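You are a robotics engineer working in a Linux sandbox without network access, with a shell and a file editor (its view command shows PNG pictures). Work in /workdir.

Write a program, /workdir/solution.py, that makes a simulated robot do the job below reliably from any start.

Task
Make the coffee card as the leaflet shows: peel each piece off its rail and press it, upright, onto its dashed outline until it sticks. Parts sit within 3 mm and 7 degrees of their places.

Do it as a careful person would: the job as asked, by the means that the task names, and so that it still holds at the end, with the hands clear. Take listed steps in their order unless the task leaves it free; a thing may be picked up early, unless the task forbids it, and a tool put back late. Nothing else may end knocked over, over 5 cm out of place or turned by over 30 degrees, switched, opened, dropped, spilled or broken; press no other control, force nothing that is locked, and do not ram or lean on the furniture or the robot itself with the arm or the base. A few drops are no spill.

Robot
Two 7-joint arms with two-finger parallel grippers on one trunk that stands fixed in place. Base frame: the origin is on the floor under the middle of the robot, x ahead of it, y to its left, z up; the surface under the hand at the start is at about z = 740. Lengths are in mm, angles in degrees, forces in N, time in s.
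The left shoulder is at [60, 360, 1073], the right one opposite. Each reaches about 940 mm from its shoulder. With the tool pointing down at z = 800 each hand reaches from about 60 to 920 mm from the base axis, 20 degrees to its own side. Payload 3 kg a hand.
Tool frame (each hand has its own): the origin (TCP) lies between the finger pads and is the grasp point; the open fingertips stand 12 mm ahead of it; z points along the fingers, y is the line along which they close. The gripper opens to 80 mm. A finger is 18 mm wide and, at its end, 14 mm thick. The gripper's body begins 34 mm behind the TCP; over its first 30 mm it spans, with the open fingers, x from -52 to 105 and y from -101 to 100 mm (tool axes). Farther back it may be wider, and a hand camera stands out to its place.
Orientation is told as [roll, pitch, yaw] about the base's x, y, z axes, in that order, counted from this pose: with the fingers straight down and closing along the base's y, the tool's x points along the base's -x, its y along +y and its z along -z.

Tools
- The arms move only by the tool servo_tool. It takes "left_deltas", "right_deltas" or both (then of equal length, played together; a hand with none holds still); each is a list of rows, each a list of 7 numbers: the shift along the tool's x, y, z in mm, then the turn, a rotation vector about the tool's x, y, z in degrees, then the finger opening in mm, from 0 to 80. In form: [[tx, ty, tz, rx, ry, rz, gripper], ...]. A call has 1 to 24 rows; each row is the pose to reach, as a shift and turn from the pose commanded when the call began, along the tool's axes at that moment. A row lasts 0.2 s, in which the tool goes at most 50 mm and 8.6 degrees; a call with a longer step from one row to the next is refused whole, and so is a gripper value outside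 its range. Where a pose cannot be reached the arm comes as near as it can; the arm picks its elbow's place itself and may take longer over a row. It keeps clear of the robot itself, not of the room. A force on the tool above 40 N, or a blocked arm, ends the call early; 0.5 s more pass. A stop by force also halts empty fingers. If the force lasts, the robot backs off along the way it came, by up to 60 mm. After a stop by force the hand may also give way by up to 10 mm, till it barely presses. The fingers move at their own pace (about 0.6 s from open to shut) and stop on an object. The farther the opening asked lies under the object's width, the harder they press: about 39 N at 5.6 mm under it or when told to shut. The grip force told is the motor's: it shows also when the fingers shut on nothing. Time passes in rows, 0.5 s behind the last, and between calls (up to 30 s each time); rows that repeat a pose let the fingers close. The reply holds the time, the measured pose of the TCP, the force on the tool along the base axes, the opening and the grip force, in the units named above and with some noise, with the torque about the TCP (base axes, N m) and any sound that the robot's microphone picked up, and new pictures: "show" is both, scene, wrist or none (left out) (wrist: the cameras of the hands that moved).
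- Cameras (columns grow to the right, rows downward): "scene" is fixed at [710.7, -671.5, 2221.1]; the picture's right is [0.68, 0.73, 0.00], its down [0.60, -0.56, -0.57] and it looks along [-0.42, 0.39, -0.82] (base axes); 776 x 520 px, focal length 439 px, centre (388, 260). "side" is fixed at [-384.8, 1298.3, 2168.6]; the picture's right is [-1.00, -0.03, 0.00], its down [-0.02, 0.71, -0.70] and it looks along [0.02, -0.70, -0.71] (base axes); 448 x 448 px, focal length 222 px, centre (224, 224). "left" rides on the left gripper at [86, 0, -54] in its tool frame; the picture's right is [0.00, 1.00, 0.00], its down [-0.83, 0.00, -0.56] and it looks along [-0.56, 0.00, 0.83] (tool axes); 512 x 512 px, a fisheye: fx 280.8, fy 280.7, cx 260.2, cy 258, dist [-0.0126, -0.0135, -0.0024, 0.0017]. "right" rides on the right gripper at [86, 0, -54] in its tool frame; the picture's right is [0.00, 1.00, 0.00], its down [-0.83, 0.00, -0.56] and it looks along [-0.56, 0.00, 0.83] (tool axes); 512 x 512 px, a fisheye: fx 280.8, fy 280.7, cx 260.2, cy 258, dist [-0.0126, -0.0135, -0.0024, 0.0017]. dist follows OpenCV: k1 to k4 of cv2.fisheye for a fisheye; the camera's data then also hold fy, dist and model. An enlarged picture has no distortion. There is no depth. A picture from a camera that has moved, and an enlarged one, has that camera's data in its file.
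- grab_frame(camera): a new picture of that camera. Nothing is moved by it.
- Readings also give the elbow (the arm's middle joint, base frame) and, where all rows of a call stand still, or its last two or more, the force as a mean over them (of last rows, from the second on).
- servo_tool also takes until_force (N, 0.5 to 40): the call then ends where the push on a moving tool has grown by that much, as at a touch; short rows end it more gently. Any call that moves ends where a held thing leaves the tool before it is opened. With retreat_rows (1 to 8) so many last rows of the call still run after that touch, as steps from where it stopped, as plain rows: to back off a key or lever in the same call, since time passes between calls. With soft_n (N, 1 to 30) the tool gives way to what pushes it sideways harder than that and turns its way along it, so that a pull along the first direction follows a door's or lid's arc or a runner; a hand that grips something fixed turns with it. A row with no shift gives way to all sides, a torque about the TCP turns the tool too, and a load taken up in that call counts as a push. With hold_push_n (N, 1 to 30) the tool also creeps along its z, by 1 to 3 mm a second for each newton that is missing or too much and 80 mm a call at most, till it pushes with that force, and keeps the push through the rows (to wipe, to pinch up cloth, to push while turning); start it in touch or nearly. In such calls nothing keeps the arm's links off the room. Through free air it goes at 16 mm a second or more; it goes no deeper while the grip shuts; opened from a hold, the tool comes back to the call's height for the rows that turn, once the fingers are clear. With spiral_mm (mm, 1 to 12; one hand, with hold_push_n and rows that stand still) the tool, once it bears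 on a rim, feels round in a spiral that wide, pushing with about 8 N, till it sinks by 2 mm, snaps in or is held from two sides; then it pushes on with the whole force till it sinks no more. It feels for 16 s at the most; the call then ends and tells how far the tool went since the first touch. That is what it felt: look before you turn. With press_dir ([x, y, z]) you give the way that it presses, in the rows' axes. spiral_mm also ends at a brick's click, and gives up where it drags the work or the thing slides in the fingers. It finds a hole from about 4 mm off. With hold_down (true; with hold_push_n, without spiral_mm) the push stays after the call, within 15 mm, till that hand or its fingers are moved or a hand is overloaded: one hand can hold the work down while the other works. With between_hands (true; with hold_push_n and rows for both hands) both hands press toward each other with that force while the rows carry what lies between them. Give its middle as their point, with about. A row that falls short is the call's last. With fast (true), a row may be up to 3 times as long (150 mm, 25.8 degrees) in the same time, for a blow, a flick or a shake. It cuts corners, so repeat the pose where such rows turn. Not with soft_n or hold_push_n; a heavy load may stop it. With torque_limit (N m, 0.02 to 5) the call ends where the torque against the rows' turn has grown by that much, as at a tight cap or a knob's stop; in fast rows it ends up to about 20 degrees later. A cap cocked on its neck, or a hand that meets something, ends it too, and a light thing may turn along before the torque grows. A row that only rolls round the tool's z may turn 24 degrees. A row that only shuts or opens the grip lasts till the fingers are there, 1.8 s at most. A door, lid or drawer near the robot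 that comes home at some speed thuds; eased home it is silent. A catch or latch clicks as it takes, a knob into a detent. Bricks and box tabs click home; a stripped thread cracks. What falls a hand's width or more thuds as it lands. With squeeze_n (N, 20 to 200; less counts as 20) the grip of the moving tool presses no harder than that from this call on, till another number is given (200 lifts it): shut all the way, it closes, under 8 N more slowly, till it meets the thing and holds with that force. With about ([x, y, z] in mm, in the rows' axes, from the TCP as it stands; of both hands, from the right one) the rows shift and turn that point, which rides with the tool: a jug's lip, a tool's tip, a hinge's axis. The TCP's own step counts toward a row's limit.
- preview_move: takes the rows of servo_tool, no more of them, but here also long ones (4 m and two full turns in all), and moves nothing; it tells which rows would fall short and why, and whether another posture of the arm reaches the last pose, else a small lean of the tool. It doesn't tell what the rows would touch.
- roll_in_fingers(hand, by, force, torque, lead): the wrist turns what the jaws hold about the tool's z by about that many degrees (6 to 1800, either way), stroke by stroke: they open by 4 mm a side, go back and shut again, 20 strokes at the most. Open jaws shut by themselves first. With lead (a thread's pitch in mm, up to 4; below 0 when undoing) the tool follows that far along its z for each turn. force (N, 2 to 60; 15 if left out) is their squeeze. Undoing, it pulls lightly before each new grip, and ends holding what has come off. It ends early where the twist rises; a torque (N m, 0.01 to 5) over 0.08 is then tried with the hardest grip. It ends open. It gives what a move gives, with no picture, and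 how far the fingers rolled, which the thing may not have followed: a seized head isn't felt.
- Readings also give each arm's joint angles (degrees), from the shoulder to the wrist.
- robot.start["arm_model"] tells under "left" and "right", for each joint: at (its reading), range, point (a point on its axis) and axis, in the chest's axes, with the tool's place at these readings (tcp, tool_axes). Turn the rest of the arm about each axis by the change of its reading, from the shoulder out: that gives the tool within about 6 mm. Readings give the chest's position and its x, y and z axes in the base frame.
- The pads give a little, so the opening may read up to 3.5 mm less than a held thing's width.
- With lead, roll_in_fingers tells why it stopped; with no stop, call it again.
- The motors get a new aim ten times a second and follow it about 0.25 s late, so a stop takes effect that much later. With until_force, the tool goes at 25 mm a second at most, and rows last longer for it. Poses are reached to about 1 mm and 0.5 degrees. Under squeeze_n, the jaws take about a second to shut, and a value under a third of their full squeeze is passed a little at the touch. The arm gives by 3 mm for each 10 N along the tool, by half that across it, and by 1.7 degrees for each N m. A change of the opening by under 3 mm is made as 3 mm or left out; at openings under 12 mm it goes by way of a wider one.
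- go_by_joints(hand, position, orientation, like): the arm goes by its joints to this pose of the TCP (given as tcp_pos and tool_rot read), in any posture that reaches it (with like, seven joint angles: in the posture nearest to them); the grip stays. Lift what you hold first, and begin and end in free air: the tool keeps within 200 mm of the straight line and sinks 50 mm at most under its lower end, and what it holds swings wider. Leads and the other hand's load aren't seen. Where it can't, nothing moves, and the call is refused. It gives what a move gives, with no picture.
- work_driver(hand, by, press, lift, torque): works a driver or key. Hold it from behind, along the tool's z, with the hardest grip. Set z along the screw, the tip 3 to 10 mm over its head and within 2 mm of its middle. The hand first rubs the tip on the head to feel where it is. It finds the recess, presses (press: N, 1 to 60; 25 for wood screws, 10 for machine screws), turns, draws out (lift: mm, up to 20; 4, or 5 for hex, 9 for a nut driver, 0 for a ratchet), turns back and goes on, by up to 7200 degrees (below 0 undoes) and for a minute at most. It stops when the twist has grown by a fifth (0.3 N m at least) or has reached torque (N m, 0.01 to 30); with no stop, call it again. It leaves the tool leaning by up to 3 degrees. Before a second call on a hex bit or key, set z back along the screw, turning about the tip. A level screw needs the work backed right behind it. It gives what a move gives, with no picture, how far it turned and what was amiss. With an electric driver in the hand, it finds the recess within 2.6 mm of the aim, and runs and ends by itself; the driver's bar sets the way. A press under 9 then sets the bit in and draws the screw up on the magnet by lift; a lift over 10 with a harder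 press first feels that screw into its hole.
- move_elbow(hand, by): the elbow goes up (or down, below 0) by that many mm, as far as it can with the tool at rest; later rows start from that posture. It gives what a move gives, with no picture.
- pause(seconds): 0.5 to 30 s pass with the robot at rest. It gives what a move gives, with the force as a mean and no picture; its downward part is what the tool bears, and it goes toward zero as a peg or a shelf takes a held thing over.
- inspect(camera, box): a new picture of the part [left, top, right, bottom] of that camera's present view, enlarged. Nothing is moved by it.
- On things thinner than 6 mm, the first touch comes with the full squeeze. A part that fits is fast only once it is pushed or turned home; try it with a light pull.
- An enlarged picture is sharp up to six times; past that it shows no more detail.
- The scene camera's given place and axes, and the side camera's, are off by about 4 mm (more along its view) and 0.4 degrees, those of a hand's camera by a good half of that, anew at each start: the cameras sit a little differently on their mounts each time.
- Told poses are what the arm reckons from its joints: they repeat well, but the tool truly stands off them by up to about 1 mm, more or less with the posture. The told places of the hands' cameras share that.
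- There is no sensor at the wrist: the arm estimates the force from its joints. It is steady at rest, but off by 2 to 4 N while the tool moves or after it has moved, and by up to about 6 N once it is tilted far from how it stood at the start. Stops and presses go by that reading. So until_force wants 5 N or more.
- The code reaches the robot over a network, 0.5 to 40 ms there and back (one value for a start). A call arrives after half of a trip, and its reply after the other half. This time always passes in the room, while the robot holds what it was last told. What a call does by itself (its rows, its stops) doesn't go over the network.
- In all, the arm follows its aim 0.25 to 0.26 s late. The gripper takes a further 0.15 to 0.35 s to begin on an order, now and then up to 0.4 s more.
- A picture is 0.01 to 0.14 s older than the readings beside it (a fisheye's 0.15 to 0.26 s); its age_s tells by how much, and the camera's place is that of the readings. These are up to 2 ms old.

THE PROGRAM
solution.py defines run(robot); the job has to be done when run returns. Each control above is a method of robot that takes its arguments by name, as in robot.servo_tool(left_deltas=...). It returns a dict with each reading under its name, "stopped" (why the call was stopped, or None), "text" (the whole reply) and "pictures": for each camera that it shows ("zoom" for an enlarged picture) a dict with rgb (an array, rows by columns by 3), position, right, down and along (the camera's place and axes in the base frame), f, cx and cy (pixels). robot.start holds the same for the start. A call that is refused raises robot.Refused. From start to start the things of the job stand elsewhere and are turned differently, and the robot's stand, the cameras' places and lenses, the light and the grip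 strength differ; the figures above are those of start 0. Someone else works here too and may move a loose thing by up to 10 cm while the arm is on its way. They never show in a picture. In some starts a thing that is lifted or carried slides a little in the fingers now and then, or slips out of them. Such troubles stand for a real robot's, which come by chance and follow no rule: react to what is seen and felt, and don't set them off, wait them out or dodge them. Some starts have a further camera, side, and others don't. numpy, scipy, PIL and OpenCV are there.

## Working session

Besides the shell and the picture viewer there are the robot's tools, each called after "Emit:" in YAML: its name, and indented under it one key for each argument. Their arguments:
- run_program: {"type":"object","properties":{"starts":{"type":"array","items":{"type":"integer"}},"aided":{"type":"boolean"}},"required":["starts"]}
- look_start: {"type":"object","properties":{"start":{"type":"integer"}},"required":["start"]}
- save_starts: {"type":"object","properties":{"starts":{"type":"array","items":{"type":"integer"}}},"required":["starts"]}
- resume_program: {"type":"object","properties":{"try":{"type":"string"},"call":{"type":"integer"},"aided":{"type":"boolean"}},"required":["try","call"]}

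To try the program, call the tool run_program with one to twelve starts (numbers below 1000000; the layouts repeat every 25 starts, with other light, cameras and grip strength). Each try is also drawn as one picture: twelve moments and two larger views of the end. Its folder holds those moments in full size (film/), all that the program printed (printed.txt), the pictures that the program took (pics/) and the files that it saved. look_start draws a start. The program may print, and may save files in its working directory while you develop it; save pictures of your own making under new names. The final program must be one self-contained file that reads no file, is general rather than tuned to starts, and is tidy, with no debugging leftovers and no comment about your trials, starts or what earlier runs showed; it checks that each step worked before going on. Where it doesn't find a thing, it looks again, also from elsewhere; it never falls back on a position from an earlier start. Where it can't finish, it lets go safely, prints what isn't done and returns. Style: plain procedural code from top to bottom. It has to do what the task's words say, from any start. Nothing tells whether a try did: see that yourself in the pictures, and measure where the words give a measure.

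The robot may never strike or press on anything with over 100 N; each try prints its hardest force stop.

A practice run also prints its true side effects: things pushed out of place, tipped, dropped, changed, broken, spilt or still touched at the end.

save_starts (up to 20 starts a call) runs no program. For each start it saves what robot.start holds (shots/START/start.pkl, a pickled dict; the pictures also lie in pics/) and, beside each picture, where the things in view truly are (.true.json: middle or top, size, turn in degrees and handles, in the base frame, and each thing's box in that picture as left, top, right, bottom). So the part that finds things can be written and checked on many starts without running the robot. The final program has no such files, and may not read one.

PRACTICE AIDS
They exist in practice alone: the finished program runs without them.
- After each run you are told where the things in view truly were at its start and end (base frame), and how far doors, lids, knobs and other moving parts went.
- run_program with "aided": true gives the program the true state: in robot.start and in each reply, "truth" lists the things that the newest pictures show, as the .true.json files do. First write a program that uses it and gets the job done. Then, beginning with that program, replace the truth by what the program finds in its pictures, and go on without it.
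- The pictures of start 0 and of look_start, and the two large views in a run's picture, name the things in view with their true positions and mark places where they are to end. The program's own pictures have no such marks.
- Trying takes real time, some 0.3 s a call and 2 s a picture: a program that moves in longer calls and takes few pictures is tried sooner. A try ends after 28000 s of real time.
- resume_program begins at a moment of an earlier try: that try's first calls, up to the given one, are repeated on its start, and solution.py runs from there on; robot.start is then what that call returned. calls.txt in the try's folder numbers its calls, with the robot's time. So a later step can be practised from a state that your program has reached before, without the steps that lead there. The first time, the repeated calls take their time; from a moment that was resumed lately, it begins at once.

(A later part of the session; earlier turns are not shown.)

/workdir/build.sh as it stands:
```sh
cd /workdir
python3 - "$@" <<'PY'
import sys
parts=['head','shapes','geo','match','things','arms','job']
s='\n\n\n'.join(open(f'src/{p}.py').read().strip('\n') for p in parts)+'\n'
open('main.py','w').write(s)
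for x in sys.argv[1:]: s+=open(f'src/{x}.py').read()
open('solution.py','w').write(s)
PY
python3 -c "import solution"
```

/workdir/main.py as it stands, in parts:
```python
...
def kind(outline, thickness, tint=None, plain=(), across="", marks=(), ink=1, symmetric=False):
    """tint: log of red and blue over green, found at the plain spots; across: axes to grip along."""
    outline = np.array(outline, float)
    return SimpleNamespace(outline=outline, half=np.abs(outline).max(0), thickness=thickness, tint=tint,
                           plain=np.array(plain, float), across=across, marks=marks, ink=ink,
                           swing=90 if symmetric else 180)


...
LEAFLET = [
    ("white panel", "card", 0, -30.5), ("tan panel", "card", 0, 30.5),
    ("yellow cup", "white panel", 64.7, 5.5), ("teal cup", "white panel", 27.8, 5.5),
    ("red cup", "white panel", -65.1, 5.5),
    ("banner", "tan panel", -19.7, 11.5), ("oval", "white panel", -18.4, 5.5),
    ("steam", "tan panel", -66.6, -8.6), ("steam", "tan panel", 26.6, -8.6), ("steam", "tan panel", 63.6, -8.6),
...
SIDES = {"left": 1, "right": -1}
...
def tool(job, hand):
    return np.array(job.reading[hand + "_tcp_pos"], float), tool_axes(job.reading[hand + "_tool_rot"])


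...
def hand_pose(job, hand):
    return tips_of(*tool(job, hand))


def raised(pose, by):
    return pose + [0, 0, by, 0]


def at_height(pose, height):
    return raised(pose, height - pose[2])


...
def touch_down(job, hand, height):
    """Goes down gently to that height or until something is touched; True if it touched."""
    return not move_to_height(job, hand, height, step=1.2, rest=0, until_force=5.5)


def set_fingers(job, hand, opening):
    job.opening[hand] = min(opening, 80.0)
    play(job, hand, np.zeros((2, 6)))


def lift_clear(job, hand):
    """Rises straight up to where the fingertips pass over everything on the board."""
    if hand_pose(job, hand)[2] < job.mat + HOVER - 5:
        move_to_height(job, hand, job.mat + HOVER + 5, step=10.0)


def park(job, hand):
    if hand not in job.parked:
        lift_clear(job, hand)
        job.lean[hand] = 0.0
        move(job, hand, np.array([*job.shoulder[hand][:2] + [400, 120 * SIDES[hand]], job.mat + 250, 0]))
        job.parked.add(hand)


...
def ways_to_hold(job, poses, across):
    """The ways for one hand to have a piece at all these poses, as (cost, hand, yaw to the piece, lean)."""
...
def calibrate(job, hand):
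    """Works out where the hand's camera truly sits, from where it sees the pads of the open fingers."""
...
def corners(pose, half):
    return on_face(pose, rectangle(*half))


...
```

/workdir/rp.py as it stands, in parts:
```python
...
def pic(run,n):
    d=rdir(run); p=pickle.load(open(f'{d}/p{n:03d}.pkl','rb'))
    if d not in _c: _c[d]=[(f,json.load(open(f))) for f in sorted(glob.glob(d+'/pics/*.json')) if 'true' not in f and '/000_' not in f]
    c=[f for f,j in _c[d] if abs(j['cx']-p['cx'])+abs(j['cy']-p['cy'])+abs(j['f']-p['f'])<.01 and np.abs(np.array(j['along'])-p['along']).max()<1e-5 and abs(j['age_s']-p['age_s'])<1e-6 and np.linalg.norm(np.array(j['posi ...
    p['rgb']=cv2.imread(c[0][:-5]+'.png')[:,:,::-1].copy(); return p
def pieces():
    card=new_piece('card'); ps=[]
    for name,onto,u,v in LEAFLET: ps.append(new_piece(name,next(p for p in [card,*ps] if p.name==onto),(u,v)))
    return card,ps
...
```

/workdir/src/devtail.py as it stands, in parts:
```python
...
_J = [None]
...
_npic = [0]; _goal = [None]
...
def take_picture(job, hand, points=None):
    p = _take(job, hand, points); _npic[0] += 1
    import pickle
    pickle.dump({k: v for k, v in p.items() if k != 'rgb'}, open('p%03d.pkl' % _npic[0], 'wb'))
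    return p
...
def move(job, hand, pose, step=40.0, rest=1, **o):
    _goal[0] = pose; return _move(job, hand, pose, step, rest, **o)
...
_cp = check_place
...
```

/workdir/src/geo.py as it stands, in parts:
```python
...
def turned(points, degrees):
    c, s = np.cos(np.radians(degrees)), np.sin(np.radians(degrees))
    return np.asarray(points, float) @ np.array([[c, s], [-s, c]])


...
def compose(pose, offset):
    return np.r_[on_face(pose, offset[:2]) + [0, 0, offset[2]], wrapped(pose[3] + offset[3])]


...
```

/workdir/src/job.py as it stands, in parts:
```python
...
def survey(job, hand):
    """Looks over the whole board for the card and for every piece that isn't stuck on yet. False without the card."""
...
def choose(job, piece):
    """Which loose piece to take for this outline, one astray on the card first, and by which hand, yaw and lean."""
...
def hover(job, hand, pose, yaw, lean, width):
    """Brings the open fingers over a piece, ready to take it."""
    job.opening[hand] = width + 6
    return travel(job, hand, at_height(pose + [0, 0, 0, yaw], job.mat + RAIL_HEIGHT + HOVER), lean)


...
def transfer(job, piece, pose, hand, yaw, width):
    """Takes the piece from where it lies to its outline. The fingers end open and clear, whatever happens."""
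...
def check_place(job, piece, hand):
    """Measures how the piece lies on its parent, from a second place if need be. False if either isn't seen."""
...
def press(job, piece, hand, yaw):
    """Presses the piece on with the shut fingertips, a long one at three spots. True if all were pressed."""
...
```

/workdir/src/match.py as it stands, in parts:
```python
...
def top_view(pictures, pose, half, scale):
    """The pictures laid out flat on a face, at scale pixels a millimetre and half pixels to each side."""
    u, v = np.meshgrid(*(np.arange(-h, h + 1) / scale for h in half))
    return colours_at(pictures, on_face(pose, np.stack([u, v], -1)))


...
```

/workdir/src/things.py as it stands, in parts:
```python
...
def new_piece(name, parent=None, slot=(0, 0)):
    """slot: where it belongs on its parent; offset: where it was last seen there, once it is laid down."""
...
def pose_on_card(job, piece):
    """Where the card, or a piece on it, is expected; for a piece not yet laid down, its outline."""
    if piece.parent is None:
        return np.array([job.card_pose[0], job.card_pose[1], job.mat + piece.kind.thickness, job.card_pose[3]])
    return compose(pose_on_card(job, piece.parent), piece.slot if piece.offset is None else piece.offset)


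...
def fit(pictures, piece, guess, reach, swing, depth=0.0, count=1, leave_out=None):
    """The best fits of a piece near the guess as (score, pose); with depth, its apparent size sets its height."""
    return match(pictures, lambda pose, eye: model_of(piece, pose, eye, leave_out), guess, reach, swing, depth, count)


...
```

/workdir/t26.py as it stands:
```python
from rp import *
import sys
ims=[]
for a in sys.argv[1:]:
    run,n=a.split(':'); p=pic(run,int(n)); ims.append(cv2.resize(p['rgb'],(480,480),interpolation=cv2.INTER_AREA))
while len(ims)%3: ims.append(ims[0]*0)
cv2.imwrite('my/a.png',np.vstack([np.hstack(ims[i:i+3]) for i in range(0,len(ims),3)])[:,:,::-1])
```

```bash
cd /workdir; for s in 1 2 14 24 5 7; do echo "== $s"; cat runs/021_start$s/sum.txt | tr '\n' '|'; echo; done | cut -c1-900; grep -v '\.\.\.$' runs/021_start2/log.txt | cut -c1-150 | awk '/press =>/{b=""} {b=b"\n"$0} END{print b}' | grep -v 'fit \(tan\|white\|teal\|yellow\).*\[.*,.*,.*\] \[' | sed -n '6,50p'
```

```text
== 1
S |white panel l/0/0 -0.5,-0.1,-0.1 P -0.4,-0.3,-0.1 |tan panel l/0/0 0.2,0.5,0.1 P 0.2,0.5,0.0 |yellow cup l/0/0 -0.2,0.4,-0.0 P -0.2,0.3,-0.2 |teal cup l/0/0 LINEFAIL S |teal cup l/0/0 2.7,0.6,-0.6 |teal cup l/0/0 -0.4,0.2,-0.0 P -0.3,0.2,-0.0 |red cup l/0/0 -0.4,0.1,0.2 P -0.3,0.1,0.1 |banner l/0/0 -0.1,0.2,1.1 P -0.1,0.1,1.2 |oval l/0/0 -0.3,0.1,-0.1 P -0.2,0.1,-0.0 |steam l/90/0 0.7,0.2,0.3 P 0.6,0.2,0.2 |steam l/90/0 0.2,-1.5,0.1 P 0.2,-1.5,-0.0 |steam l/90/0 0.2,-0.9,-0.5 P 0.2,-0.9,-0.3 |heart l/0/5 -1.4,0.5,1.6 P -1.4,0.5,1.5 |heart r/180/0 2.4,0.2,1.2 |heart l/0/0 -0.9,-0.1,-1.1 P -0.9,-0.1,-1.1 |heart r/180/0 2.6,-0.1,-0.2 |heart l/0/0 -0.3,0.1,1.3 P -0.3,0.0,1.1 -0.9,-0.1,-1.0 0.1,0.1,1.1 0.3,-1.4,-0.1 -0.4,0.3,0.0|
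== 2
S |white panel l/0/0 -0.1,-0.3,-0.1 P -0.0,-0.5,-0.1 |tan panel l/0/0 -0.2,0.1,0.0 P -0.3,0.0,-0.0 |yellow cup r/180/0 0.1,-0.2,0.2 P 0.1,-0.3,0.2 |teal cup r/180/0 0.3,-0.1,0.2 P 0.2,-0.1,0.3 |red cup l/0/0 0.1,0.1,0.2 P 0.1,0.1,0.2 |banner l/0/0 0.2,-0.4,-0.3 P 0.2,-0.3,-0.2 |oval l/0/0 -0.6,-0.6,0.0 P -0.5,-0.6,0.2 |steam l/90/0 0.2,0.0,0.2 P 0.3,0.1,0.2 |steam r/90/0 0.3,0.8,-0.2 P 0.3,0.7,-0.1 |steam r/90/0 0.1,0.5,-0.3 P 0.1,0.4,-0.3 |heart r/180/0 0.2,0.7,-0.1 P 0.2,0.7,-0.3 |heart r/180/0 0.0,0.2,0.1 P 0.0,0.2,0.1 |heart r/180/0 -0.2,0.3,-0.4 P -0.2,0.3,-0.4 -0.0,0.1,1.3 -0.0,-0.4,0.1 1.0,0.7,-0.7 -0.8,-0.7,0.4|
== 14
S |white panel l/0/0 -0.0,0.2,0.0 P 0.0,0.2,0.0 |tan panel l/0/0 -0.5,0.5,-0.3 P -0.6,0.5,-0.3 |yellow cup r/180/0 -0.6,0.3,0.2 P -0.6,0.3,0.1 |teal cup r/180/0 0.4,-0.2,0.2 P 0.3,-0.2,0.2 |red cup l/0/0 -0.3,0.2,0.2 P -0.4,0.3,0.0 |banner l/0/0 -0.6,0.1,0.0 P -0.6,0.0,-0.0 |oval l/0/0 -0.5,0.2,-0.1 P -0.5,0.2,0.0 |steam l/90/10 SLID(-0.2,-0.6,-6) 0.5,-0.0,0.4 P 0.5,-0.1,0.1 |steam r/90/5 SLID(-1.3,-0.4,-7) -0.3,-0.8,0.0 P -0.2,-0.8,0.0 |steam r/90/0 -0.3,0.3,0.4 P -0.3,0.3,0.5 |heart r/180/10 0.4,0.2,-0.9 P 0.3,0.2,-0.9 |heart r/180/0 0.2,0.2,-2.5 P 0.2,0.2,-2.5 |heart r/180/0 0.1,-0.5,-1.2 P 0.1,-0.5,-1.3 0.2,0.2,-1.7 -0.3,0.1,-0.2 -0.1,-0.9,0.5 -0.5,0.2,0.0|
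== 24
S |white panel l/0/0 0.4,0.1,0.2 P 0.2,0.3,0.1 |tan panel l/0/0 -0.5,1.6,0.1 P -0.4,1.6,0.1 |yellow cup l/0/0 0.5,-0.0,-0.0 P 0.6,0.0,0.0 |teal cup l/0/0 -0.0,0.1,-0.0 P -0.1,0.1,-0.1 |red cup l/0/0 0.1,0.3,-0.0 P 0.2,0.3,-0.1 |banner l/0/0 0.1,-0.1,0.0 P 0.0,-0.1,0.0 |oval l/0/0 -0.3,0.5,0.3 P -0.3,0.5,0.4 |steam l/90/0 0.8,-0.8,-0.5 P 0.8,-0.8,-0.5 |steam l/90/0 0.5,-0.0,-0.2 P 0.6,-0.0,-0.2 |steam l/90/0 0.2,0.6,-0.2 P 0.2,0.5,-0.3 |heart l/0/0 -0.7,1.4,-0.6 P -0.7,1.4,-0.7 |heart r/180/0 0.1,-0.2,0.1 P 0.1,-0.2,0.2 |heart r/180/0 -0.1,0.5,-0.5 P -0.3,0.7,-0.7 0.0,-0.2,1.3 0.4,-0.1,-0.0 0.8,0.1,-0.5 -0.5,0.5,0.3|
== 5
S |white panel l/0/0 -0.3,-0.7,0.1 P -0.1,-0.8,0.1 |tan panel l/0/0 -0.3,1.6,-0.1 P -0.3,1.7,-0.0 |yellow cup r/180/0 0.0,0.2,0.1 P 0.1,0.2,0.2 |teal cup r/180/0 1.0,0.0,0.0 P 1.0,0.0,0.1 |red cup l/0/0 0.1,0.3,-0.1 P 0.1,0.3,-0.1 |banner l/0/0 -0.6,0.7,0.8 P -0.6,0.7,0.8 |oval l/0/0 -0.9,-0.3,0.3 P -0.9,-0.4,0.3 |steam l/90/0 0.8,-0.0,0.0 P 0.6,-0.0,-0.2 |steam r/90/0 0.1,-0.1,0.2 P 0.2,-0.2,0.1 |steam r/90/0 0.3,0.0,-0.1 P 0.3,0.1,0.0 |heart r/180/0 0.6,-0.1,0.9 P 0.4,-0.5,0.7 |heart r/180/0 -0.4,0.1,1.2 P -0.4,0.1,1.0 |heart r/180/0 0.1,0.5,-1.3 P 0.1,0.5,-1.3 -0.4,0.1,1.6 -0.2,0.8,0.7 0.0,-0.1,0.3 -0.8,-0.4,0.2|
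== 7
S |white panel l/0/0 -1.1,0.0,-0.5 P -1.2,0.0,-0.4 |tan panel l/0/0 -0.0,1.9,0.2 |tan panel l/0/0 PICKFAIL S |tan panel l/0/0 0.0,1.1,0.1 P -0.0,1.1,0.1 |yellow cup l/0/0 0.2,0.3,-0.4 P 0.3,0.3,-0.4 |teal cup l/0/0 0.8,0.3,0.0 P 0.8,0.3,0.1 |red cup l/0/0 0.0,0.2,0.0 P -0.2,0.2,0.0 |banner l/0/0 -0.5,0.4,0.0 P -0.4,0.4,-0.0 |oval l/0/0 -0.0,0.1,-0.1 P -0.1,0.0,-0.1 |steam l/90/0 -0.1,-0.1,0.0 P 0.0,-0.0,0.1 |steam l/90/0 0.2,0.6,-0.0 P 0.2,0.5,-0.0 |steam l/90/15 0.3,-0.3,-0.4 P 0.3,-0.4,-0.6 |heart l/90/15 SLID(0.2,-1.4,10) -0.3,-0.4,1.2 P -0.3,-0.4,1.2 |heart r/180/10 -0.7,-0.2,0.3 P -0.6,-0.3,0.2 |heart r/90/5 -0.2,0.3,0.5 P -0.1,0.2,0.7 -0.8,-0.2,0.8 -0.1,0.5,-0.0 0.3,0.6,-0.0 -0.0,-0.0,-0.0|
 601.7          r 15 [458.7, -479.4, 1002.4, -0.2] err [-1.5, 0.6, 0.5, -0.2] F [-2.3, -1.0, 0.8] gap 23.0 0.0  
 605.6          l 17 [650.6, 34.1, 785.7, -89.8] err [0.7, 0.4, 0.8, 0.3] F [0.7, -0.1, 0.1] gap 18.0 0.0  
 605.6     fit teal cup pic 74 [0.35] [651.11, 33.86, 757.9, -89.6] dz 0.0 guess [650.24, 31.96, 757.9, -90.2] t 0.1
 605.6     fit heart pic 74 [0.9] [650.73, 37.14, 760.9, -88.97] dz 0.0 guess [650.61, 37.13, 760.9, -90.31] t 0.1
 605.6   check_place => True -0.0,0.1,1.3
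 607.1          l 3 [651.4, 37.1, 769.0, -88.9] err [0.7, -0.1, 0.5, 0.1] F [0.6, 1.0, -1.0] gap 18.0 0.2  
 609.0          l 7 [650.5, 37.0, 758.8, -89.0] err [-0.2, -0.2, 0.3, -0.0] F [3.2, 0.2, -1.1] gap 18.0 0.1  
 610.0          l 2 [650.5, 37.1, 758.8, -89.0] err [-0.2, -0.1, 0.3, -0.0] F [3.2, 0.2, -1.1] gap 14.0 0.1  
 610.9          l 2 [650.8, 37.0, 759.3, -89.0] err [0.1, -0.2, 0.8, -0.0] F [2.1, 0.5, -0.3] gap 10.0 0.1  
 612.3          l 4 [650.8, 37.0, 759.3, -89.0] err [0.1, -0.2, 0.8, -0.0] F [2.0, 0.4, -0.2] gap 10.0 0.3  
 612.3     fit white panel pic 75 [0.6] [645.71, 64.18, 754.9, -90.59] dz 0.0 guess [645.96, 63.4, 754.9, -90.57] t 0.2
 614.4          l 7 [650.7, 37.2, 762.8, -89.0] err [0.0, 0.0, 0.3, -0.0] F [1.8, 1.3, -0.6] gap 10.0 0.0  
 614.4     fit white panel pic 76 [0.62] [645.47, 63.87, 754.9, -90.52] dz 0.0 guess [645.96, 63.4, 754.9, -90.57] t 0.2
 616.4          l 6 [651.5, 36.5, 759.4, -89.0] err [0.8, -0.7, 0.9, -0.0] F [1.0, 1.9, 0.9] gap 10.0 0.1  
 617.6          l 2 [651.1, 36.6, 758.6, -88.9] err [0.4, -0.6, 0.1, 0.1] F [-0.3, 2.1, 1.3] gap 18.0 0.1  
 618.9          l 4 [650.7, 36.7, 781.9, -89.0] err [-0.2, -0.3, 0.0, -0.0] F [-0.7, 0.0, -2.1] gap 18.0 0.0  
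 620.6          l 6 [719.0, 83.4, 784.6, -90.5] err [0.2, 0.8, -0.3, 0.2] F [0.4, -0.2, -0.8] gap 22.0 0.1  
 620.6     fit tan panel pic 77 [0.74] [707.07, 62.58, 754.9, -90.59] dz 0.0 guess [707.47, 63.13, 754.9, -90.48] t 0.1
 620.6     fit banner pic 77 [0.87] [718.34, 82.21, 757.9, -90.46] dz 0.0 guess [718.77, 82.16, 757.9, -90.59] t 0.2
 620.6   check_place => True -0.0,-0.4,0.1
 622.5          l 3 [718.1, 82.5, 765.7, -90.5] err [-0.2, 0.2, 0.2, -0.0] F [-1.3, 0.6, 1.1] gap 22.0 0.1  
 624.4          l 7 [718.5, 82.0, 755.5, -90.5] err [0.2, -0.3, 0.0, -0.0] F [-0.3, 1.3, 0.4] gap 22.0 0.0  
 625.8          l 2 [718.4, 82.0, 755.5, -90.5] err [0.1, -0.3, 0.0, -0.0] F [-0.3, 1.3, 0.3] gap 18.0 0.1  
 627.4          l 2 [718.7, 82.0, 756.4, -90.5] err [0.4, -0.3, 0.9, -0.0] F [1.4, 1.2, 1.9] gap 13.6 0.0  
 628.8          l 4 [718.7, 82.0, 756.4, -90.5] err [0.4, -0.3, 0.9, -0.0] F [1.9, 1.3, 2.2] gap 13.6 0.0  
 628.8     fit tan panel pic 78 [0.83] [707.56, 63.24, 754.9, -90.59] dz 0.0 guess [707.07, 62.58, 754.9, -90.59] t 0.2
 630.9          l 7 [718.2, 82.0, 759.5, -90.5] err [-0.1, -0.3, 0.0, -0.0] F [0.5, 2.0, -0.1] gap 13.6 0.2  
 630.9     fit tan panel pic 79 [0.7] [707.14, 62.92, 754.9, -90.98] dz 0.0 guess [707.07, 62.58, 754.9, -90.59] t 0.2
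 632.9          l 6 [718.3, 82.0, 756.2, -90.5] err [0.0, -0.3, 0.7, -0.0] F [0.0, 1.5, 2.2] gap 13.6 0.2  
 634.0          l 2 [718.2, 82.0, 755.2, -90.5] err [-0.1, -0.3, -0.3, -0.0] F [0.0, 0.6, -0.2] gap 21.6 0.0  
 635.4          l 4 [717.8, 82.3, 781.9, -90.5] err [-0.5, 0.1, 0.0, -0.0] F [-0.5, 0.8, -0.5] gap 21.6 0.0  
 638.9          l 15 [699.3, 36.3, 784.8, -0.5] err [0.3, 0.6, -0.1, 0.2] F [-0.3, 3.1, 0.5] gap 21.6 0.1  
 638.9     fit tan panel pic 80 [0.72] [706.05, 62.56, 754.9, -90.28] dz 0.0 guess [707.07, 62.58, 754.9, -90.59] t 0.1
 638.9     fit steam pic 80 [0.94] [698.0, 34.97, 757.9, -91.03] dz 0.0 guess [697.32, 36.01, 757.9, -90.28] t 0.1
 638.9   check_place => True 1.0,0.7,-0.7
 640.6          l 3 [698.3, 34.9, 765.2, -1.0] err [0.3, -0.0, -0.3, 0.0] F [2.4, 0.8, -0.4] gap 21.6 0.0  
 642.3          l 6 [697.9, 35.3, 755.6, -1.0] err [-0.1, 0.4, 0.1, 0.0] F [0.5, 1.1, 0.5] gap 21.6 0.0  
 643.7          l 2 [697.8, 35.2, 755.6, -1.0] err [-0.2, 0.3, 0.1, 0.0] F [0.6, 1.0, 0.6] gap 17.6 0.1  
 645.3          l 2 [698.3, 35.1, 756.2, -0.9] err [0.3, 0.2, 0.7, 0.1] F [0.7, 1.9, 2.1] gap 13.5 0.1  
 646.7          l 4 [698.3, 35.1, 756.2, -0.9] err [0.3, 0.2, 0.7, 0.1] F [0.7, 1.8, 2.3] gap 13.5 0.0  
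 646.7     fit tan panel pic 81 [0.67] [702.02, 60.59, 754.9, -90.26] dz 0.0 guess [706.05, 62.56, 754.9, -90.28] t 0.2
 648.8          l 7 [698.7, 34.3, 758.9, -0.9] err [0.7, -0.6, -0.6, 0.1] F [1.6, 1.9, -0.8] gap 13.6 0.1  
 648.8     fit tan panel pic 82 [0.56] [706.42, 59.05, 754.9, -90.39] dz 0.0 guess [706.05, 62.56, 754.9, -90.28] t 0.2
 650.6          l 5 [698.4, 34.9, 756.4, -0.9] err [0.4, -0.0, 0.9, 0.1] F [0.6, 1.4, 2.4] gap 13.6 0.0  
 652.0          l 2 [698.4, 34.8, 755.3, -0.9] err [0.4, -0.1, -0.2, 0.1] F [0.0, 1.4, 1.5] gap 21.6 0.1  
```

```bash
cd /workdir && awk '$2>597 && $2<606' runs/021_start2/calls.txt; grep -v '\.\.\.$' runs/021_start2/log.txt | cut -c1-120 | awk '$1>595 && $1<602'; cat > src/exptail.py <<'E'


def setup(robot, stuck):
    start = robot.start
    card = new_piece("card"); pieces = []
    for name, onto, u, v in LEAFLET:
        pieces.append(new_piece(name, next(piece for piece in [card, *pieces] if piece.name == onto), (u, v)))
    for p in pieces[:stuck]: p.stuck = True; p.offset = p.slot.copy()
    shoulder = {h: np.array([60., 360. * s, 1073.]) for h, s in SIDES.items()}
    job = SimpleNamespace(robot=robot, reading=start, shoulder=shoulder, card=card, pieces=pieces, card_pose=None,
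                          loose={}, mat=751., board=np.array([700., 80, 751, -90]), parked=set(),
                          opening=dict.fromkeys(SIDES, 80.0), lean=dict.fromkeys(SIDES, 0.0), mount={}, mount_error={})
    job.aim = {hand: tool(job, hand) for hand in SIDES}; _J[0] = job
    for hand in SIDES:
        park(job, hand); set_fingers(job, hand, 80); set_fingers(job, hand, 80); calibrate(job, hand)
    survey(job, 'left')
    return job


def grip_on_card(job, piece):
    pose = pose_on_card(job, piece)
    cost, hand, yaw, lean = min(ways_to_hold(job, [pose], piece.kind.across))
    width = 2 * piece.kind.half[1 if yaw % 180 == 0 else 0]
    hover(job, hand, pose, yaw, lean, width); _cp(job, piece, hand); pose = pose_on_card(job, piece)
    g = compose(pose, np.array([0, 0, 0, yaw]))
    move(job, hand, raised(g, 10), step=10.); move(job, hand, raised(g, 2), step=4.); touch_down(job, hand, g[2] - 8)
    g = at_height(g, hand_pose(job, hand)[2] + 0.2); move(job, hand, g, step=2.)
    set_fingers(job, hand, width + 2); set_fingers(job, hand, width - 2)
    return hand, g, width, pose


def lift_test(job, piece, ups=(0, 2, 4, 8)):
    hand, g, width, pose = grip_on_card(job, piece); out = []
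    for up in ups:
        move(job, hand, raised(g, up), step=1., rest=3)
        take_picture(job, hand, corners(pose, piece.kind.half + 60))
        r = job.reading; out.append('%d: z%.1f F%.1f g%.0f p%d' % (up, hand_pose(job, hand)[2] - g[2], r[hand + '_ft_force'][2], r[hand + '_grip_force'], _npic[0]))
    move(job, hand, g, step=1., rest=1); set_fingers(job, hand, width + 6); lift_clear(job, hand)
    print(piece.name, ' | '.join(out))
E
cat > src/exp1.py <<'E'


def run(robot):
    job = setup(robot, 13)
    for i in (6, 5, 11, 7): lift_test(job, job.pieces[i])
    for hand in SIDES: park(job, hand)
E
sh build.sh devtail exptail exp1
```

```text
414 597.9 s servo_tool
415 597.9 s inspect
416 601.7 s servo_tool
417 605.6 s servo_tool
418 605.7 s inspect
 595.4          r 4 [650.0, -2.8, 760.4, 89.2] err [0.0, 0.1, -0.1, -0.2] F [-0.3, -0.1, 1.2] gap 0.0 29.7  
 596.5          r 3 [649.8, -2.6, 770.3, 89.2] err [-0.2, 0.3, -0.6, -0.2] F [-1.1, -1.9, 0.8] gap 0.0 29.6  
 597.9          r 4 [649.9, -2.9, 786.0, 89.2] err [0.0, 0.0, 0.1, -0.2] F [-0.6, -1.2, 1.5] gap 23.0 0.1  
 597.9   press => True P
 597.9     fit yellow cup pic 73 [0.71] [649.72, -4.86, 757.9, -90.22] dz 0.0 guess [650.04, -4.9, 757.9, -90.24] t 0.1
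 597.9     fit yellow cup pic 73 [0.72, 0.28, 0.23] [649.73, -4.86, 757.9, -90.21] dz 0.0 guess [650.04, -4.9, 757.9, -9
 597.9     fit heart pic 73 [0.82] [649.55, -2.87, 760.9, -90.63] dz 0.0 guess [649.23, -3.06, 760.9, -90.22] t 0.1
 597.9   check_place => True -0.2,0.3,-0.4
 601.7          r 15 [458.7, -479.4, 1002.4, -0.2] err [-1.5, 0.6, 0.5, -0.2] F [-2.3, -1.0, 0.8] gap 23.0 0.0  
```

Emit:
resume_program:
  try: "021_start2"
  call: 416

```text
start 2: the program ran to its end; ended at 708 s after 93 calls; force stops 0; side effects: none; picture: runs/022_start2/film.png
truly, at the start (base frame, mm): tan ribbed panel middle [680.0, 285.0, 760.0], turned -90.0 degrees; white lower panel middle [585.0, 285.0, 760.0], turned -90.0 degrees; red cup cutout middle [595.0, -165.0, 761.0], turned -90.0 degrees; steam cutout middle [680.0, -166.0, 761.0], turned -90.0 degrees; teal cup cutout middle [595.0, -220.0, 761.0], turned -90.0 degrees; steam cutout middle [680.0, -221.0, 761.0], turned -90.0 degrees; yellow cup cutout middle [595.0, -110.0, 761.0], turned -90.0 degrees; steam cutout middle [680.0, -111.0, 761.0], turned -90.0 degrees; oval coffee label middle [770.0, 330.0, 761.0], turned -90.0 degrees; pink greeting banner middle [770.0, 240.0, 761.0], turned -90.0 degrees; large brown card middle [680.0, 60.0, 751.0], turned -90.0 degrees; green project board middle [680.0, 60.0, 749.0], turned -90.0 degrees
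truly, at the end (base frame, mm): tan ribbed panel middle [707.0, 61.0, 753.0], turned -90.0 degrees; white lower panel middle [645.0, 61.0, 753.0], turned -90.0 degrees; red cup cutout middle [652.0, 126.0, 755.0], turned -90.0 degrees; steam cutout middle [698.0, -3.0, 755.0], turned -90.0 degrees; small heart cutout middle [650.0, -2.0, 758.0], turned -90.0 degrees; teal cup cutout middle [650.0, 33.0, 755.0], turned -90.0 degrees; steam cutout middle [699.0, 34.0, 755.0], turned -90.0 degrees; small heart cutout middle [650.0, 35.0, 758.0], turned -90.0 degrees; yellow cup cutout middle [650.0, -4.0, 755.0], turned -90.0 degrees; steam cutout middle [699.0, 127.0, 755.0], turned -95.0 degrees; small heart cutout middle [652.0, 128.0, 758.0], turned -90.0 degrees; oval coffee label middle [651.0, 80.0, 755.0], turned -90.0 degrees; pink greeting banner middle [718.0, 80.0, 755.0], turned -91.0 degrees
oval 0: z-0.1 F-0.2 g17 p9 | 2: z2.1 F-0.7 g17 p10 | 4: z3.6 F-0.8 g17 p11 | 8: z7.6 F-1.8 g17 p12
banner 0: z-0.2 F0.5 g18 p14 | 2: z1.8 F0.1 g18 p15 | 4: z4.2 F-0.8 g18 p16 | 8: z8.2 F0.1 g18 p17
heart 0: z-0.2 F0.4 g18 p19 | 2: z1.8 F0.1 g18 p20 | 4: z4.1 F0.5 g17 p21 | 8: z8.2 F0.3 g18 p22
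steam 0: z-0.1 F0.5 g39 p24 | 2: z2.0 F-0.1 g38 p25 | 4: z4.0 F1.1 g38 p26 | 8: z7.9 F0.1 g38 p27
```

```bash
cd /workdir && python3 t26.py 022:9 022:12 022:17 022:19 022:22 022:27 && python3 -c "
import cv2; a=cv2.imread('my/a.png'); cv2.imwrite('my/a.png',cv2.resize(a,None,fx=.85,fy=.85,interpolation=cv2.INTER_AREA))"
```

```text
(no output)
```

View /workdir/my/a.png

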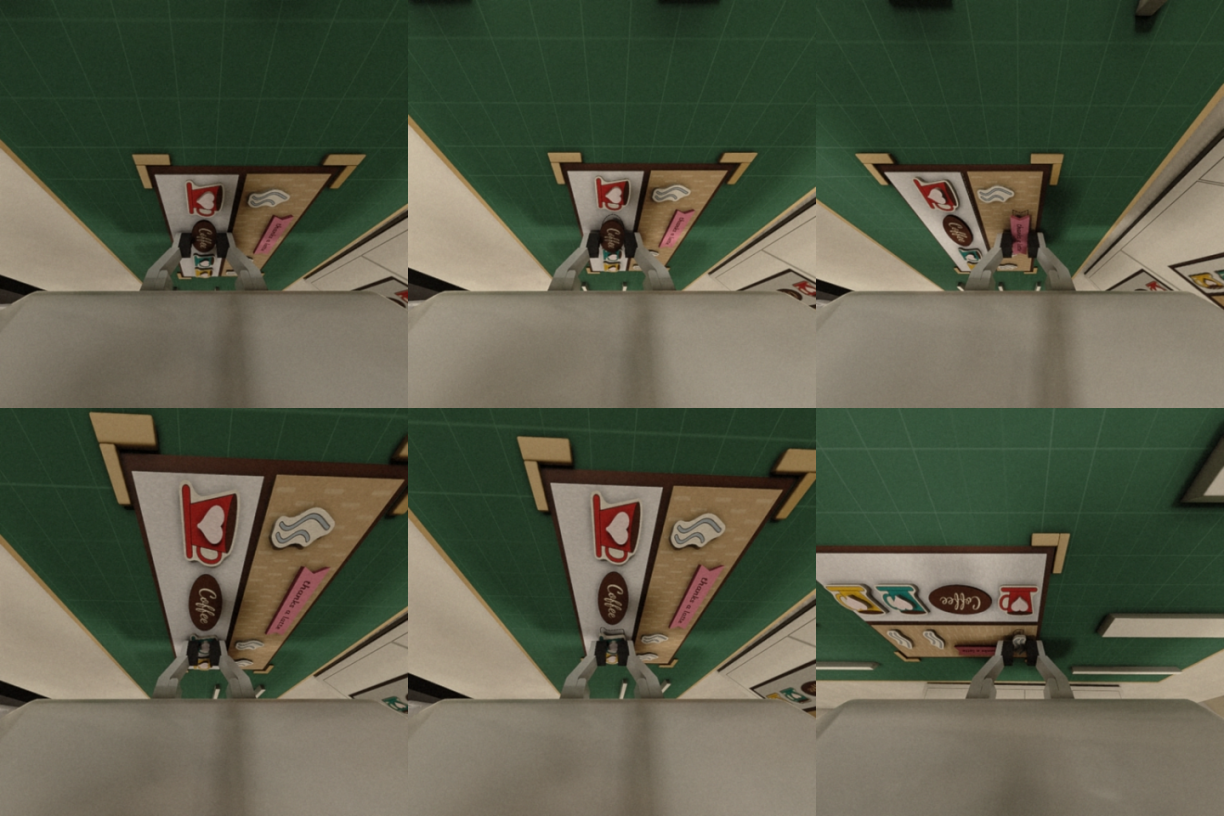

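```bash
cd /workdir && cat > t28.py <<'E'
from rp import *
import sys
run=sys.argv[1]; ims=[]; pose=np.array([float(x) for x in sys.argv[2].split(',')])
for n in sys.argv[3:]:
    p=pic(run,int(n)); p['blind']=[]
    v,_=top_view([p],pose,(330,230),3); ims.append(v.clip(0,255).astype('uint8')[::-1])
while len(ims)%2: ims.append(ims[0]*0)
cv2.imwrite('my/a.png',(np.vstack([np.hstack(ims[i:i+2]) for i in range(0,len(ims),2)])[:,:,::-1]*1.3).clip(0,255).astype('uint8'))
E
python3 t28.py 022 677,62,754,-90 9 12 14 17
```

```text
(no output)
```

View /workdir/my/a.png

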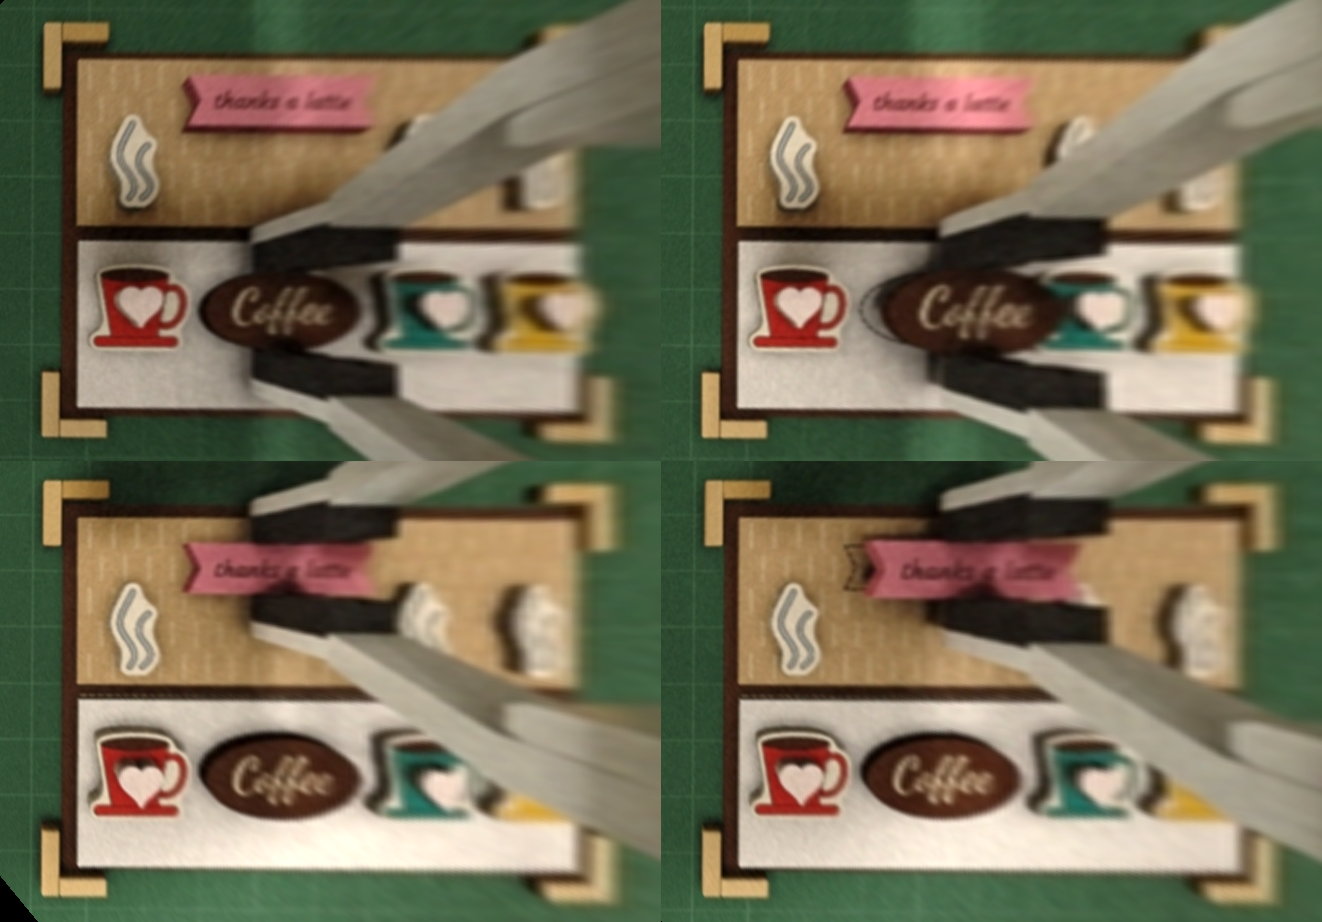

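```bash
cd /workdir && cat > src/exp1.py <<'E'


def rise_test(job, piece, label):
    hand, g, width, pose = grip_on_card(job, piece); out = []
    for up in (0, 1.5, 3, 6):
        move(job, hand, raised(g, up), step=0.7, rest=3)
        p = take_picture(job, hand, corners(pose, piece.kind.half + 60))
        r = job.reading; out.append('%.1f: F%.1f g%.0f p%d' % (hand_pose(job, hand)[2] - g[2], r[hand + '_ft_force'][2], r[hand + '_grip_force'], _npic[0]))
    move(job, hand, raised(g, 0.3), step=1., rest=1); set_fingers(job, hand, width + 6); lift_clear(job, hand)
    print(label, piece.name, ' | '.join(out))
    _cp(job, piece, hand)
    return hand, (g[3] - pose[3] + 90) // 180 % 2 * 180


def lay(job, piece):
    index, hand, yaw, lean = choose(job, piece); pose = job.loose[piece.name].pop(index)
    width = 2 * piece.kind.half[1 if yaw % 180 == 0 else 0]
    hover(job, hand, pose, yaw, lean, width); transfer(job, piece, pose, hand, yaw, width); check_place(job, piece, hand)


def run(robot):
    job = setup(robot, 0)
    for i in (0, 6):
        piece = job.pieces[i]; lay(job, piece)
        hand, yaw = rise_test(job, piece, 'unpressed')
        press(job, piece, hand, yaw)
        hand, yaw = rise_test(job, piece, 'pressed')
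        press(job, piece, hand, yaw); _cp(job, piece, hand); piece.stuck = True
    for hand in SIDES: park(job, hand)
E
sh build.sh devtail exptail exp1
```

```text
(no output)
```

Emit:
resume_program:
  try: "021_start2"
  call: 2

```text
start 2: the program ran to its end; ended at 275 s after 194 calls; force stops 0; side effects: none; picture: runs/023_start2/film.png
truly, at the start (base frame, mm): tan ribbed panel middle [680.0, 285.0, 760.0], turned -90.0 degrees; white lower panel middle [585.0, 285.0, 760.0], turned -90.0 degrees; red cup cutout middle [595.0, -165.0, 761.0], turned -90.0 degrees; steam cutout middle [680.0, -166.0, 761.0], turned -90.0 degrees; teal cup cutout middle [595.0, -220.0, 761.0], turned -90.0 degrees; steam cutout middle [680.0, -221.0, 761.0], turned -90.0 degrees; yellow cup cutout middle [595.0, -110.0, 761.0], turned -90.0 degrees; steam cutout middle [680.0, -111.0, 761.0], turned -90.0 degrees; oval coffee label middle [770.0, 330.0, 761.0], turned -90.0 degrees; pink greeting banner middle [770.0, 240.0, 761.0], turned -90.0 degrees; large brown card middle [680.0, 60.0, 751.0], turned -90.0 degrees; green project board middle [680.0, 60.0, 749.0], turned -90.0 degrees
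truly, at the end (base frame, mm): tan ribbed panel middle [680.0, 285.0, 760.0], turned -90.0 degrees; white lower panel middle [649.0, 60.0, 753.0], turned -90.0 degrees; red cup cutout middle [595.0, -165.0, 761.0], turned -90.0 degrees; steam cutout middle [680.0, -165.0, 761.0], turned -90.0 degrees; small heart cutout middle [760.0, -165.0, 761.0], turned -90.0 degrees; teal cup cutout middle [595.0, -220.0, 761.0], turned -90.0 degrees; steam cutout middle [680.0, -220.0, 761.0], turned -90.0 degrees; small heart cutout middle [760.0, -220.0, 761.0], turned -90.0 degrees; yellow cup cutout middle [595.0, -110.0, 761.0], turned -90.0 degrees; steam cutout middle [680.0, -110.0, 761.0], turned -90.0 degrees; small heart cutout middle [760.0, -110.0, 761.0], turned -90.0 degrees; oval coffee label middle [654.0, 78.0, 755.0], turned -90.0 degrees; pink greeting banner middle [770.0, 240.0, 761.0], turned -90.0 degrees
unpressed white panel -0.1: F0.7 g18 p13 | 1.4: F0.0 g18 p14 | 3.4: F0.3 g18 p15 | 5.5: F1.0 g19 p16
pressed white panel -0.1: F-0.1 g18 p19 | 0.6: F-0.3 g18 p20 | 2.8: F0.0 g18 p21 | 5.9: F-0.7 g17 p22
unpressed oval -0.3: F0.3 g17 p30 | 1.8: F-0.6 g17 p31 | 2.9: F-0.9 g18 p32 | 5.3: F-0.3 g17 p33
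pressed oval -0.1: F0.3 g18 p36 | 1.1: F-0.4 g18 p37 | 3.2: F-0.9 g17 p38 | 5.4: F-0.8 g17 p39
```

```bash
cd /workdir && python3 t28.py 023 679,61,752,-90 16 22 33 39
```

```text
(no output)
```

View /workdir/my/a.png

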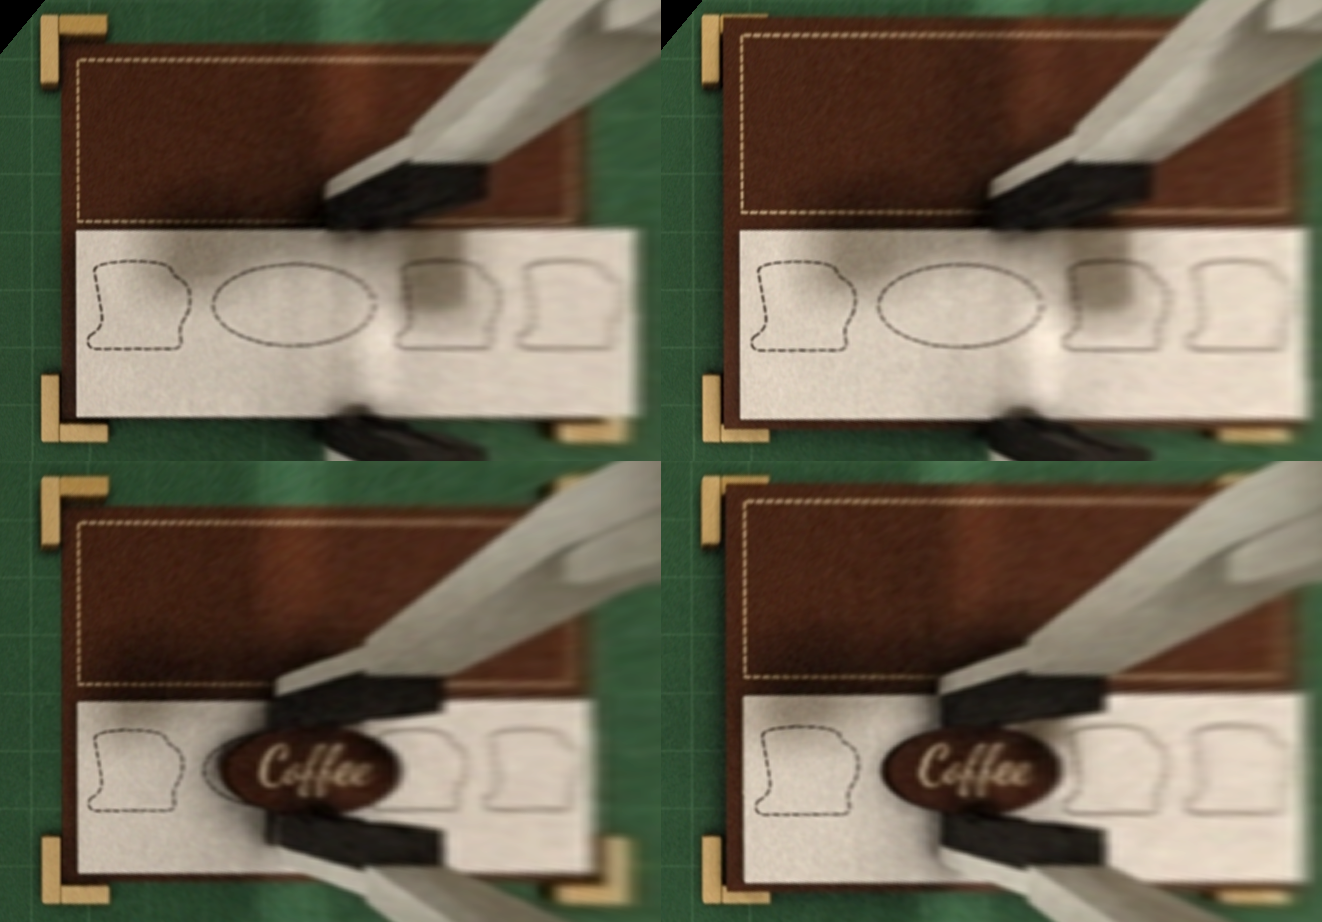

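```bash
cd /workdir && cat > src/exp1.py <<'E'


def rise_test(job, piece, label):
    hand, g, width, pose = grip_on_card(job, piece); out = []; top = job.pieces[0]; base = None
    for up in (0, 0.7, 1.4, 2.1, 3, 5):
        move(job, hand, raised(g, up), step=0.5, rest=3)
        p = take_picture(job, hand, corners(pose, piece.kind.half + 60))
        guess = pose_on_card(job, top) if base is None else base
        sc, q = fit([p], top, guess, 4, 2, leave_out=piece)[0]
        base = q if base is None else base
        out.append('%.1f: %.1f(%.2f)' % (hand_pose(job, hand)[2] - g[2], np.linalg.norm((q - base)[:2]), sc))
    move(job, hand, raised(g, 0.3), step=1., rest=1); set_fingers(job, hand, width + 6); lift_clear(job, hand)
    print(label, piece.name, 'p%d' % _npic[0], ' | '.join(out))
    _cp(job, piece, hand)
    return hand, (g[3] - pose[3] + 90) // 180 % 2 * 180


def run(robot):
    job = setup(robot, 13)
    for i in (6, 3, 5):
        piece = job.pieces[i]
        hand, yaw = rise_test(job, piece, 'as left')
        if i != 3:
            press(job, piece, hand, yaw)
            hand, yaw = rise_test(job, piece, 'pressed anew')
    for hand in SIDES: park(job, hand)
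E
sh build.sh devtail exptail exp1
```

```text
(no output)
```

Emit:
resume_program:
  try: "021_start2"
  call: 416

```text
start 2: the program ran to its end; ended at 780 s after 154 calls; force stops 0; side effects: none; picture: runs/024_start2/film.png
truly, at the start (base frame, mm): tan ribbed panel middle [680.0, 285.0, 760.0], turned -90.0 degrees; white lower panel middle [585.0, 285.0, 760.0], turned -90.0 degrees; red cup cutout middle [595.0, -165.0, 761.0], turned -90.0 degrees; steam cutout middle [680.0, -166.0, 761.0], turned -90.0 degrees; teal cup cutout middle [595.0, -220.0, 761.0], turned -90.0 degrees; steam cutout middle [680.0, -221.0, 761.0], turned -90.0 degrees; yellow cup cutout middle [595.0, -110.0, 761.0], turned -90.0 degrees; steam cutout middle [680.0, -111.0, 761.0], turned -90.0 degrees; oval coffee label middle [770.0, 330.0, 761.0], turned -90.0 degrees; pink greeting banner middle [770.0, 240.0, 761.0], turned -90.0 degrees; large brown card middle [680.0, 60.0, 751.0], turned -90.0 degrees; green project board middle [680.0, 60.0, 749.0], turned -90.0 degrees
truly, at the end (base frame, mm): tan ribbed panel middle [707.0, 61.0, 753.0], turned -90.0 degrees; white lower panel middle [645.0, 61.0, 753.0], turned -91.0 degrees; red cup cutout middle [651.0, 126.0, 755.0], turned -91.0 degrees; steam cutout middle [698.0, -3.0, 755.0], turned -91.0 degrees; small heart cutout middle [649.0, -2.0, 758.0], turned -90.0 degrees; teal cup cutout middle [650.0, 32.0, 755.0], turned -90.0 degrees; steam cutout middle [698.0, 34.0, 755.0], turned -90.0 degrees; small heart cutout middle [649.0, 34.0, 758.0], turned -90.0 degrees; yellow cup cutout middle [650.0, -4.0, 755.0], turned -90.0 degrees; steam cutout middle [698.0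, 127.0, 755.0], turned -90.0 degrees; small heart cutout middle [651.0, 127.0, 758.0], turned -90.0 degrees; oval coffee label middle [650.0, 80.0, 755.0], turned -90.0 degrees; pink greeting banner middle [717.0, 79.0, 755.0], turned -91.0 degrees
as left oval p14 -0.1: 0.0(0.62) | 0.8: 0.5(0.60) | 0.9: 0.4(0.61) | 1.9: 0.1(0.58) | 2.8: 0.2(0.57) | 4.9: 0.1(0.56)
pressed anew oval p22 -0.1: 0.0(0.62) | 0.5: 0.2(0.62) | 1.7: 0.2(0.59) | 1.7: 0.1(0.59) | 2.5: 0.1(0.56) | 5.0: 0.3(0.56)
as left teal cup p30 0.1: 0.0(0.67) | 0.1: 0.0(0.68) | 0.9: 0.1(0.71) | 2.0: 0.2(0.68) | 2.7: 0.3(0.70) | 4.9: 0.0(0.67)
as left banner p38 -0.2: 0.0(0.73) | 1.0: 0.4(0.73) | 1.0: 0.4(0.74) | 1.9: 0.2(0.74) | 3.1: 0.0(0.74) | 5.1: 0.4(0.75)
pressed anew banner p46 -0.1: 0.0(0.74) | 0.9: 0.2(0.74) | 1.0: 0.2(0.74) | 1.7: 0.2(0.74) | 2.8: 0.2(0.74) | 5.2: 0.1(0.75)
```

```bash
cd /workdir && cat >> src/exptail.py <<'E'


def shear_test(job, piece, label, steps=(0, 0.8, 1.6, 2.6, -0.8, -1.6, -2.6)):
    hand, g, width, pose = grip_on_card(job, piece); out = []; top = job.pieces[0]; base = None
    g = raised(g, 0.2); along = turned([0, 1], g[3])
    for d in steps:
        move(job, hand, compose(g, np.array([0, d, 0, 0])), step=0.5, rest=3)
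        p = take_picture(job, hand, corners(pose, piece.kind.half + 60))
        sc, q = fit([p], top, pose_on_card(job, top) if base is None else base, 4, 2, leave_out=piece)[0]
        base = q if base is None else base
        out.append('%.1f: card %.1f F%.1f' % ((hand_pose(job, hand) - g)[:2] @ along, (q - base)[:2] @ along, np.array(job.reading[hand + '_ft_force'][:2]) @ along))
    move(job, hand, g, step=1., rest=1); set_fingers(job, hand, width + 6); lift_clear(job, hand)
    print(label, piece.name, ' | '.join(out))
E
cat > src/exp1.py <<'E'


def run(robot):
    job = setup(robot, 13)
    for i in (6, 11, 3, 5):
        shear_test(job, job.pieces[i], 'as left')
    lift_test(job, job.pieces[6], (0, 4)); shear_test(job, job.pieces[6], 'after lifting')
    for hand in SIDES: park(job, hand)
E
sh build.sh devtail exptail exp1
```

```text
(no output)
```

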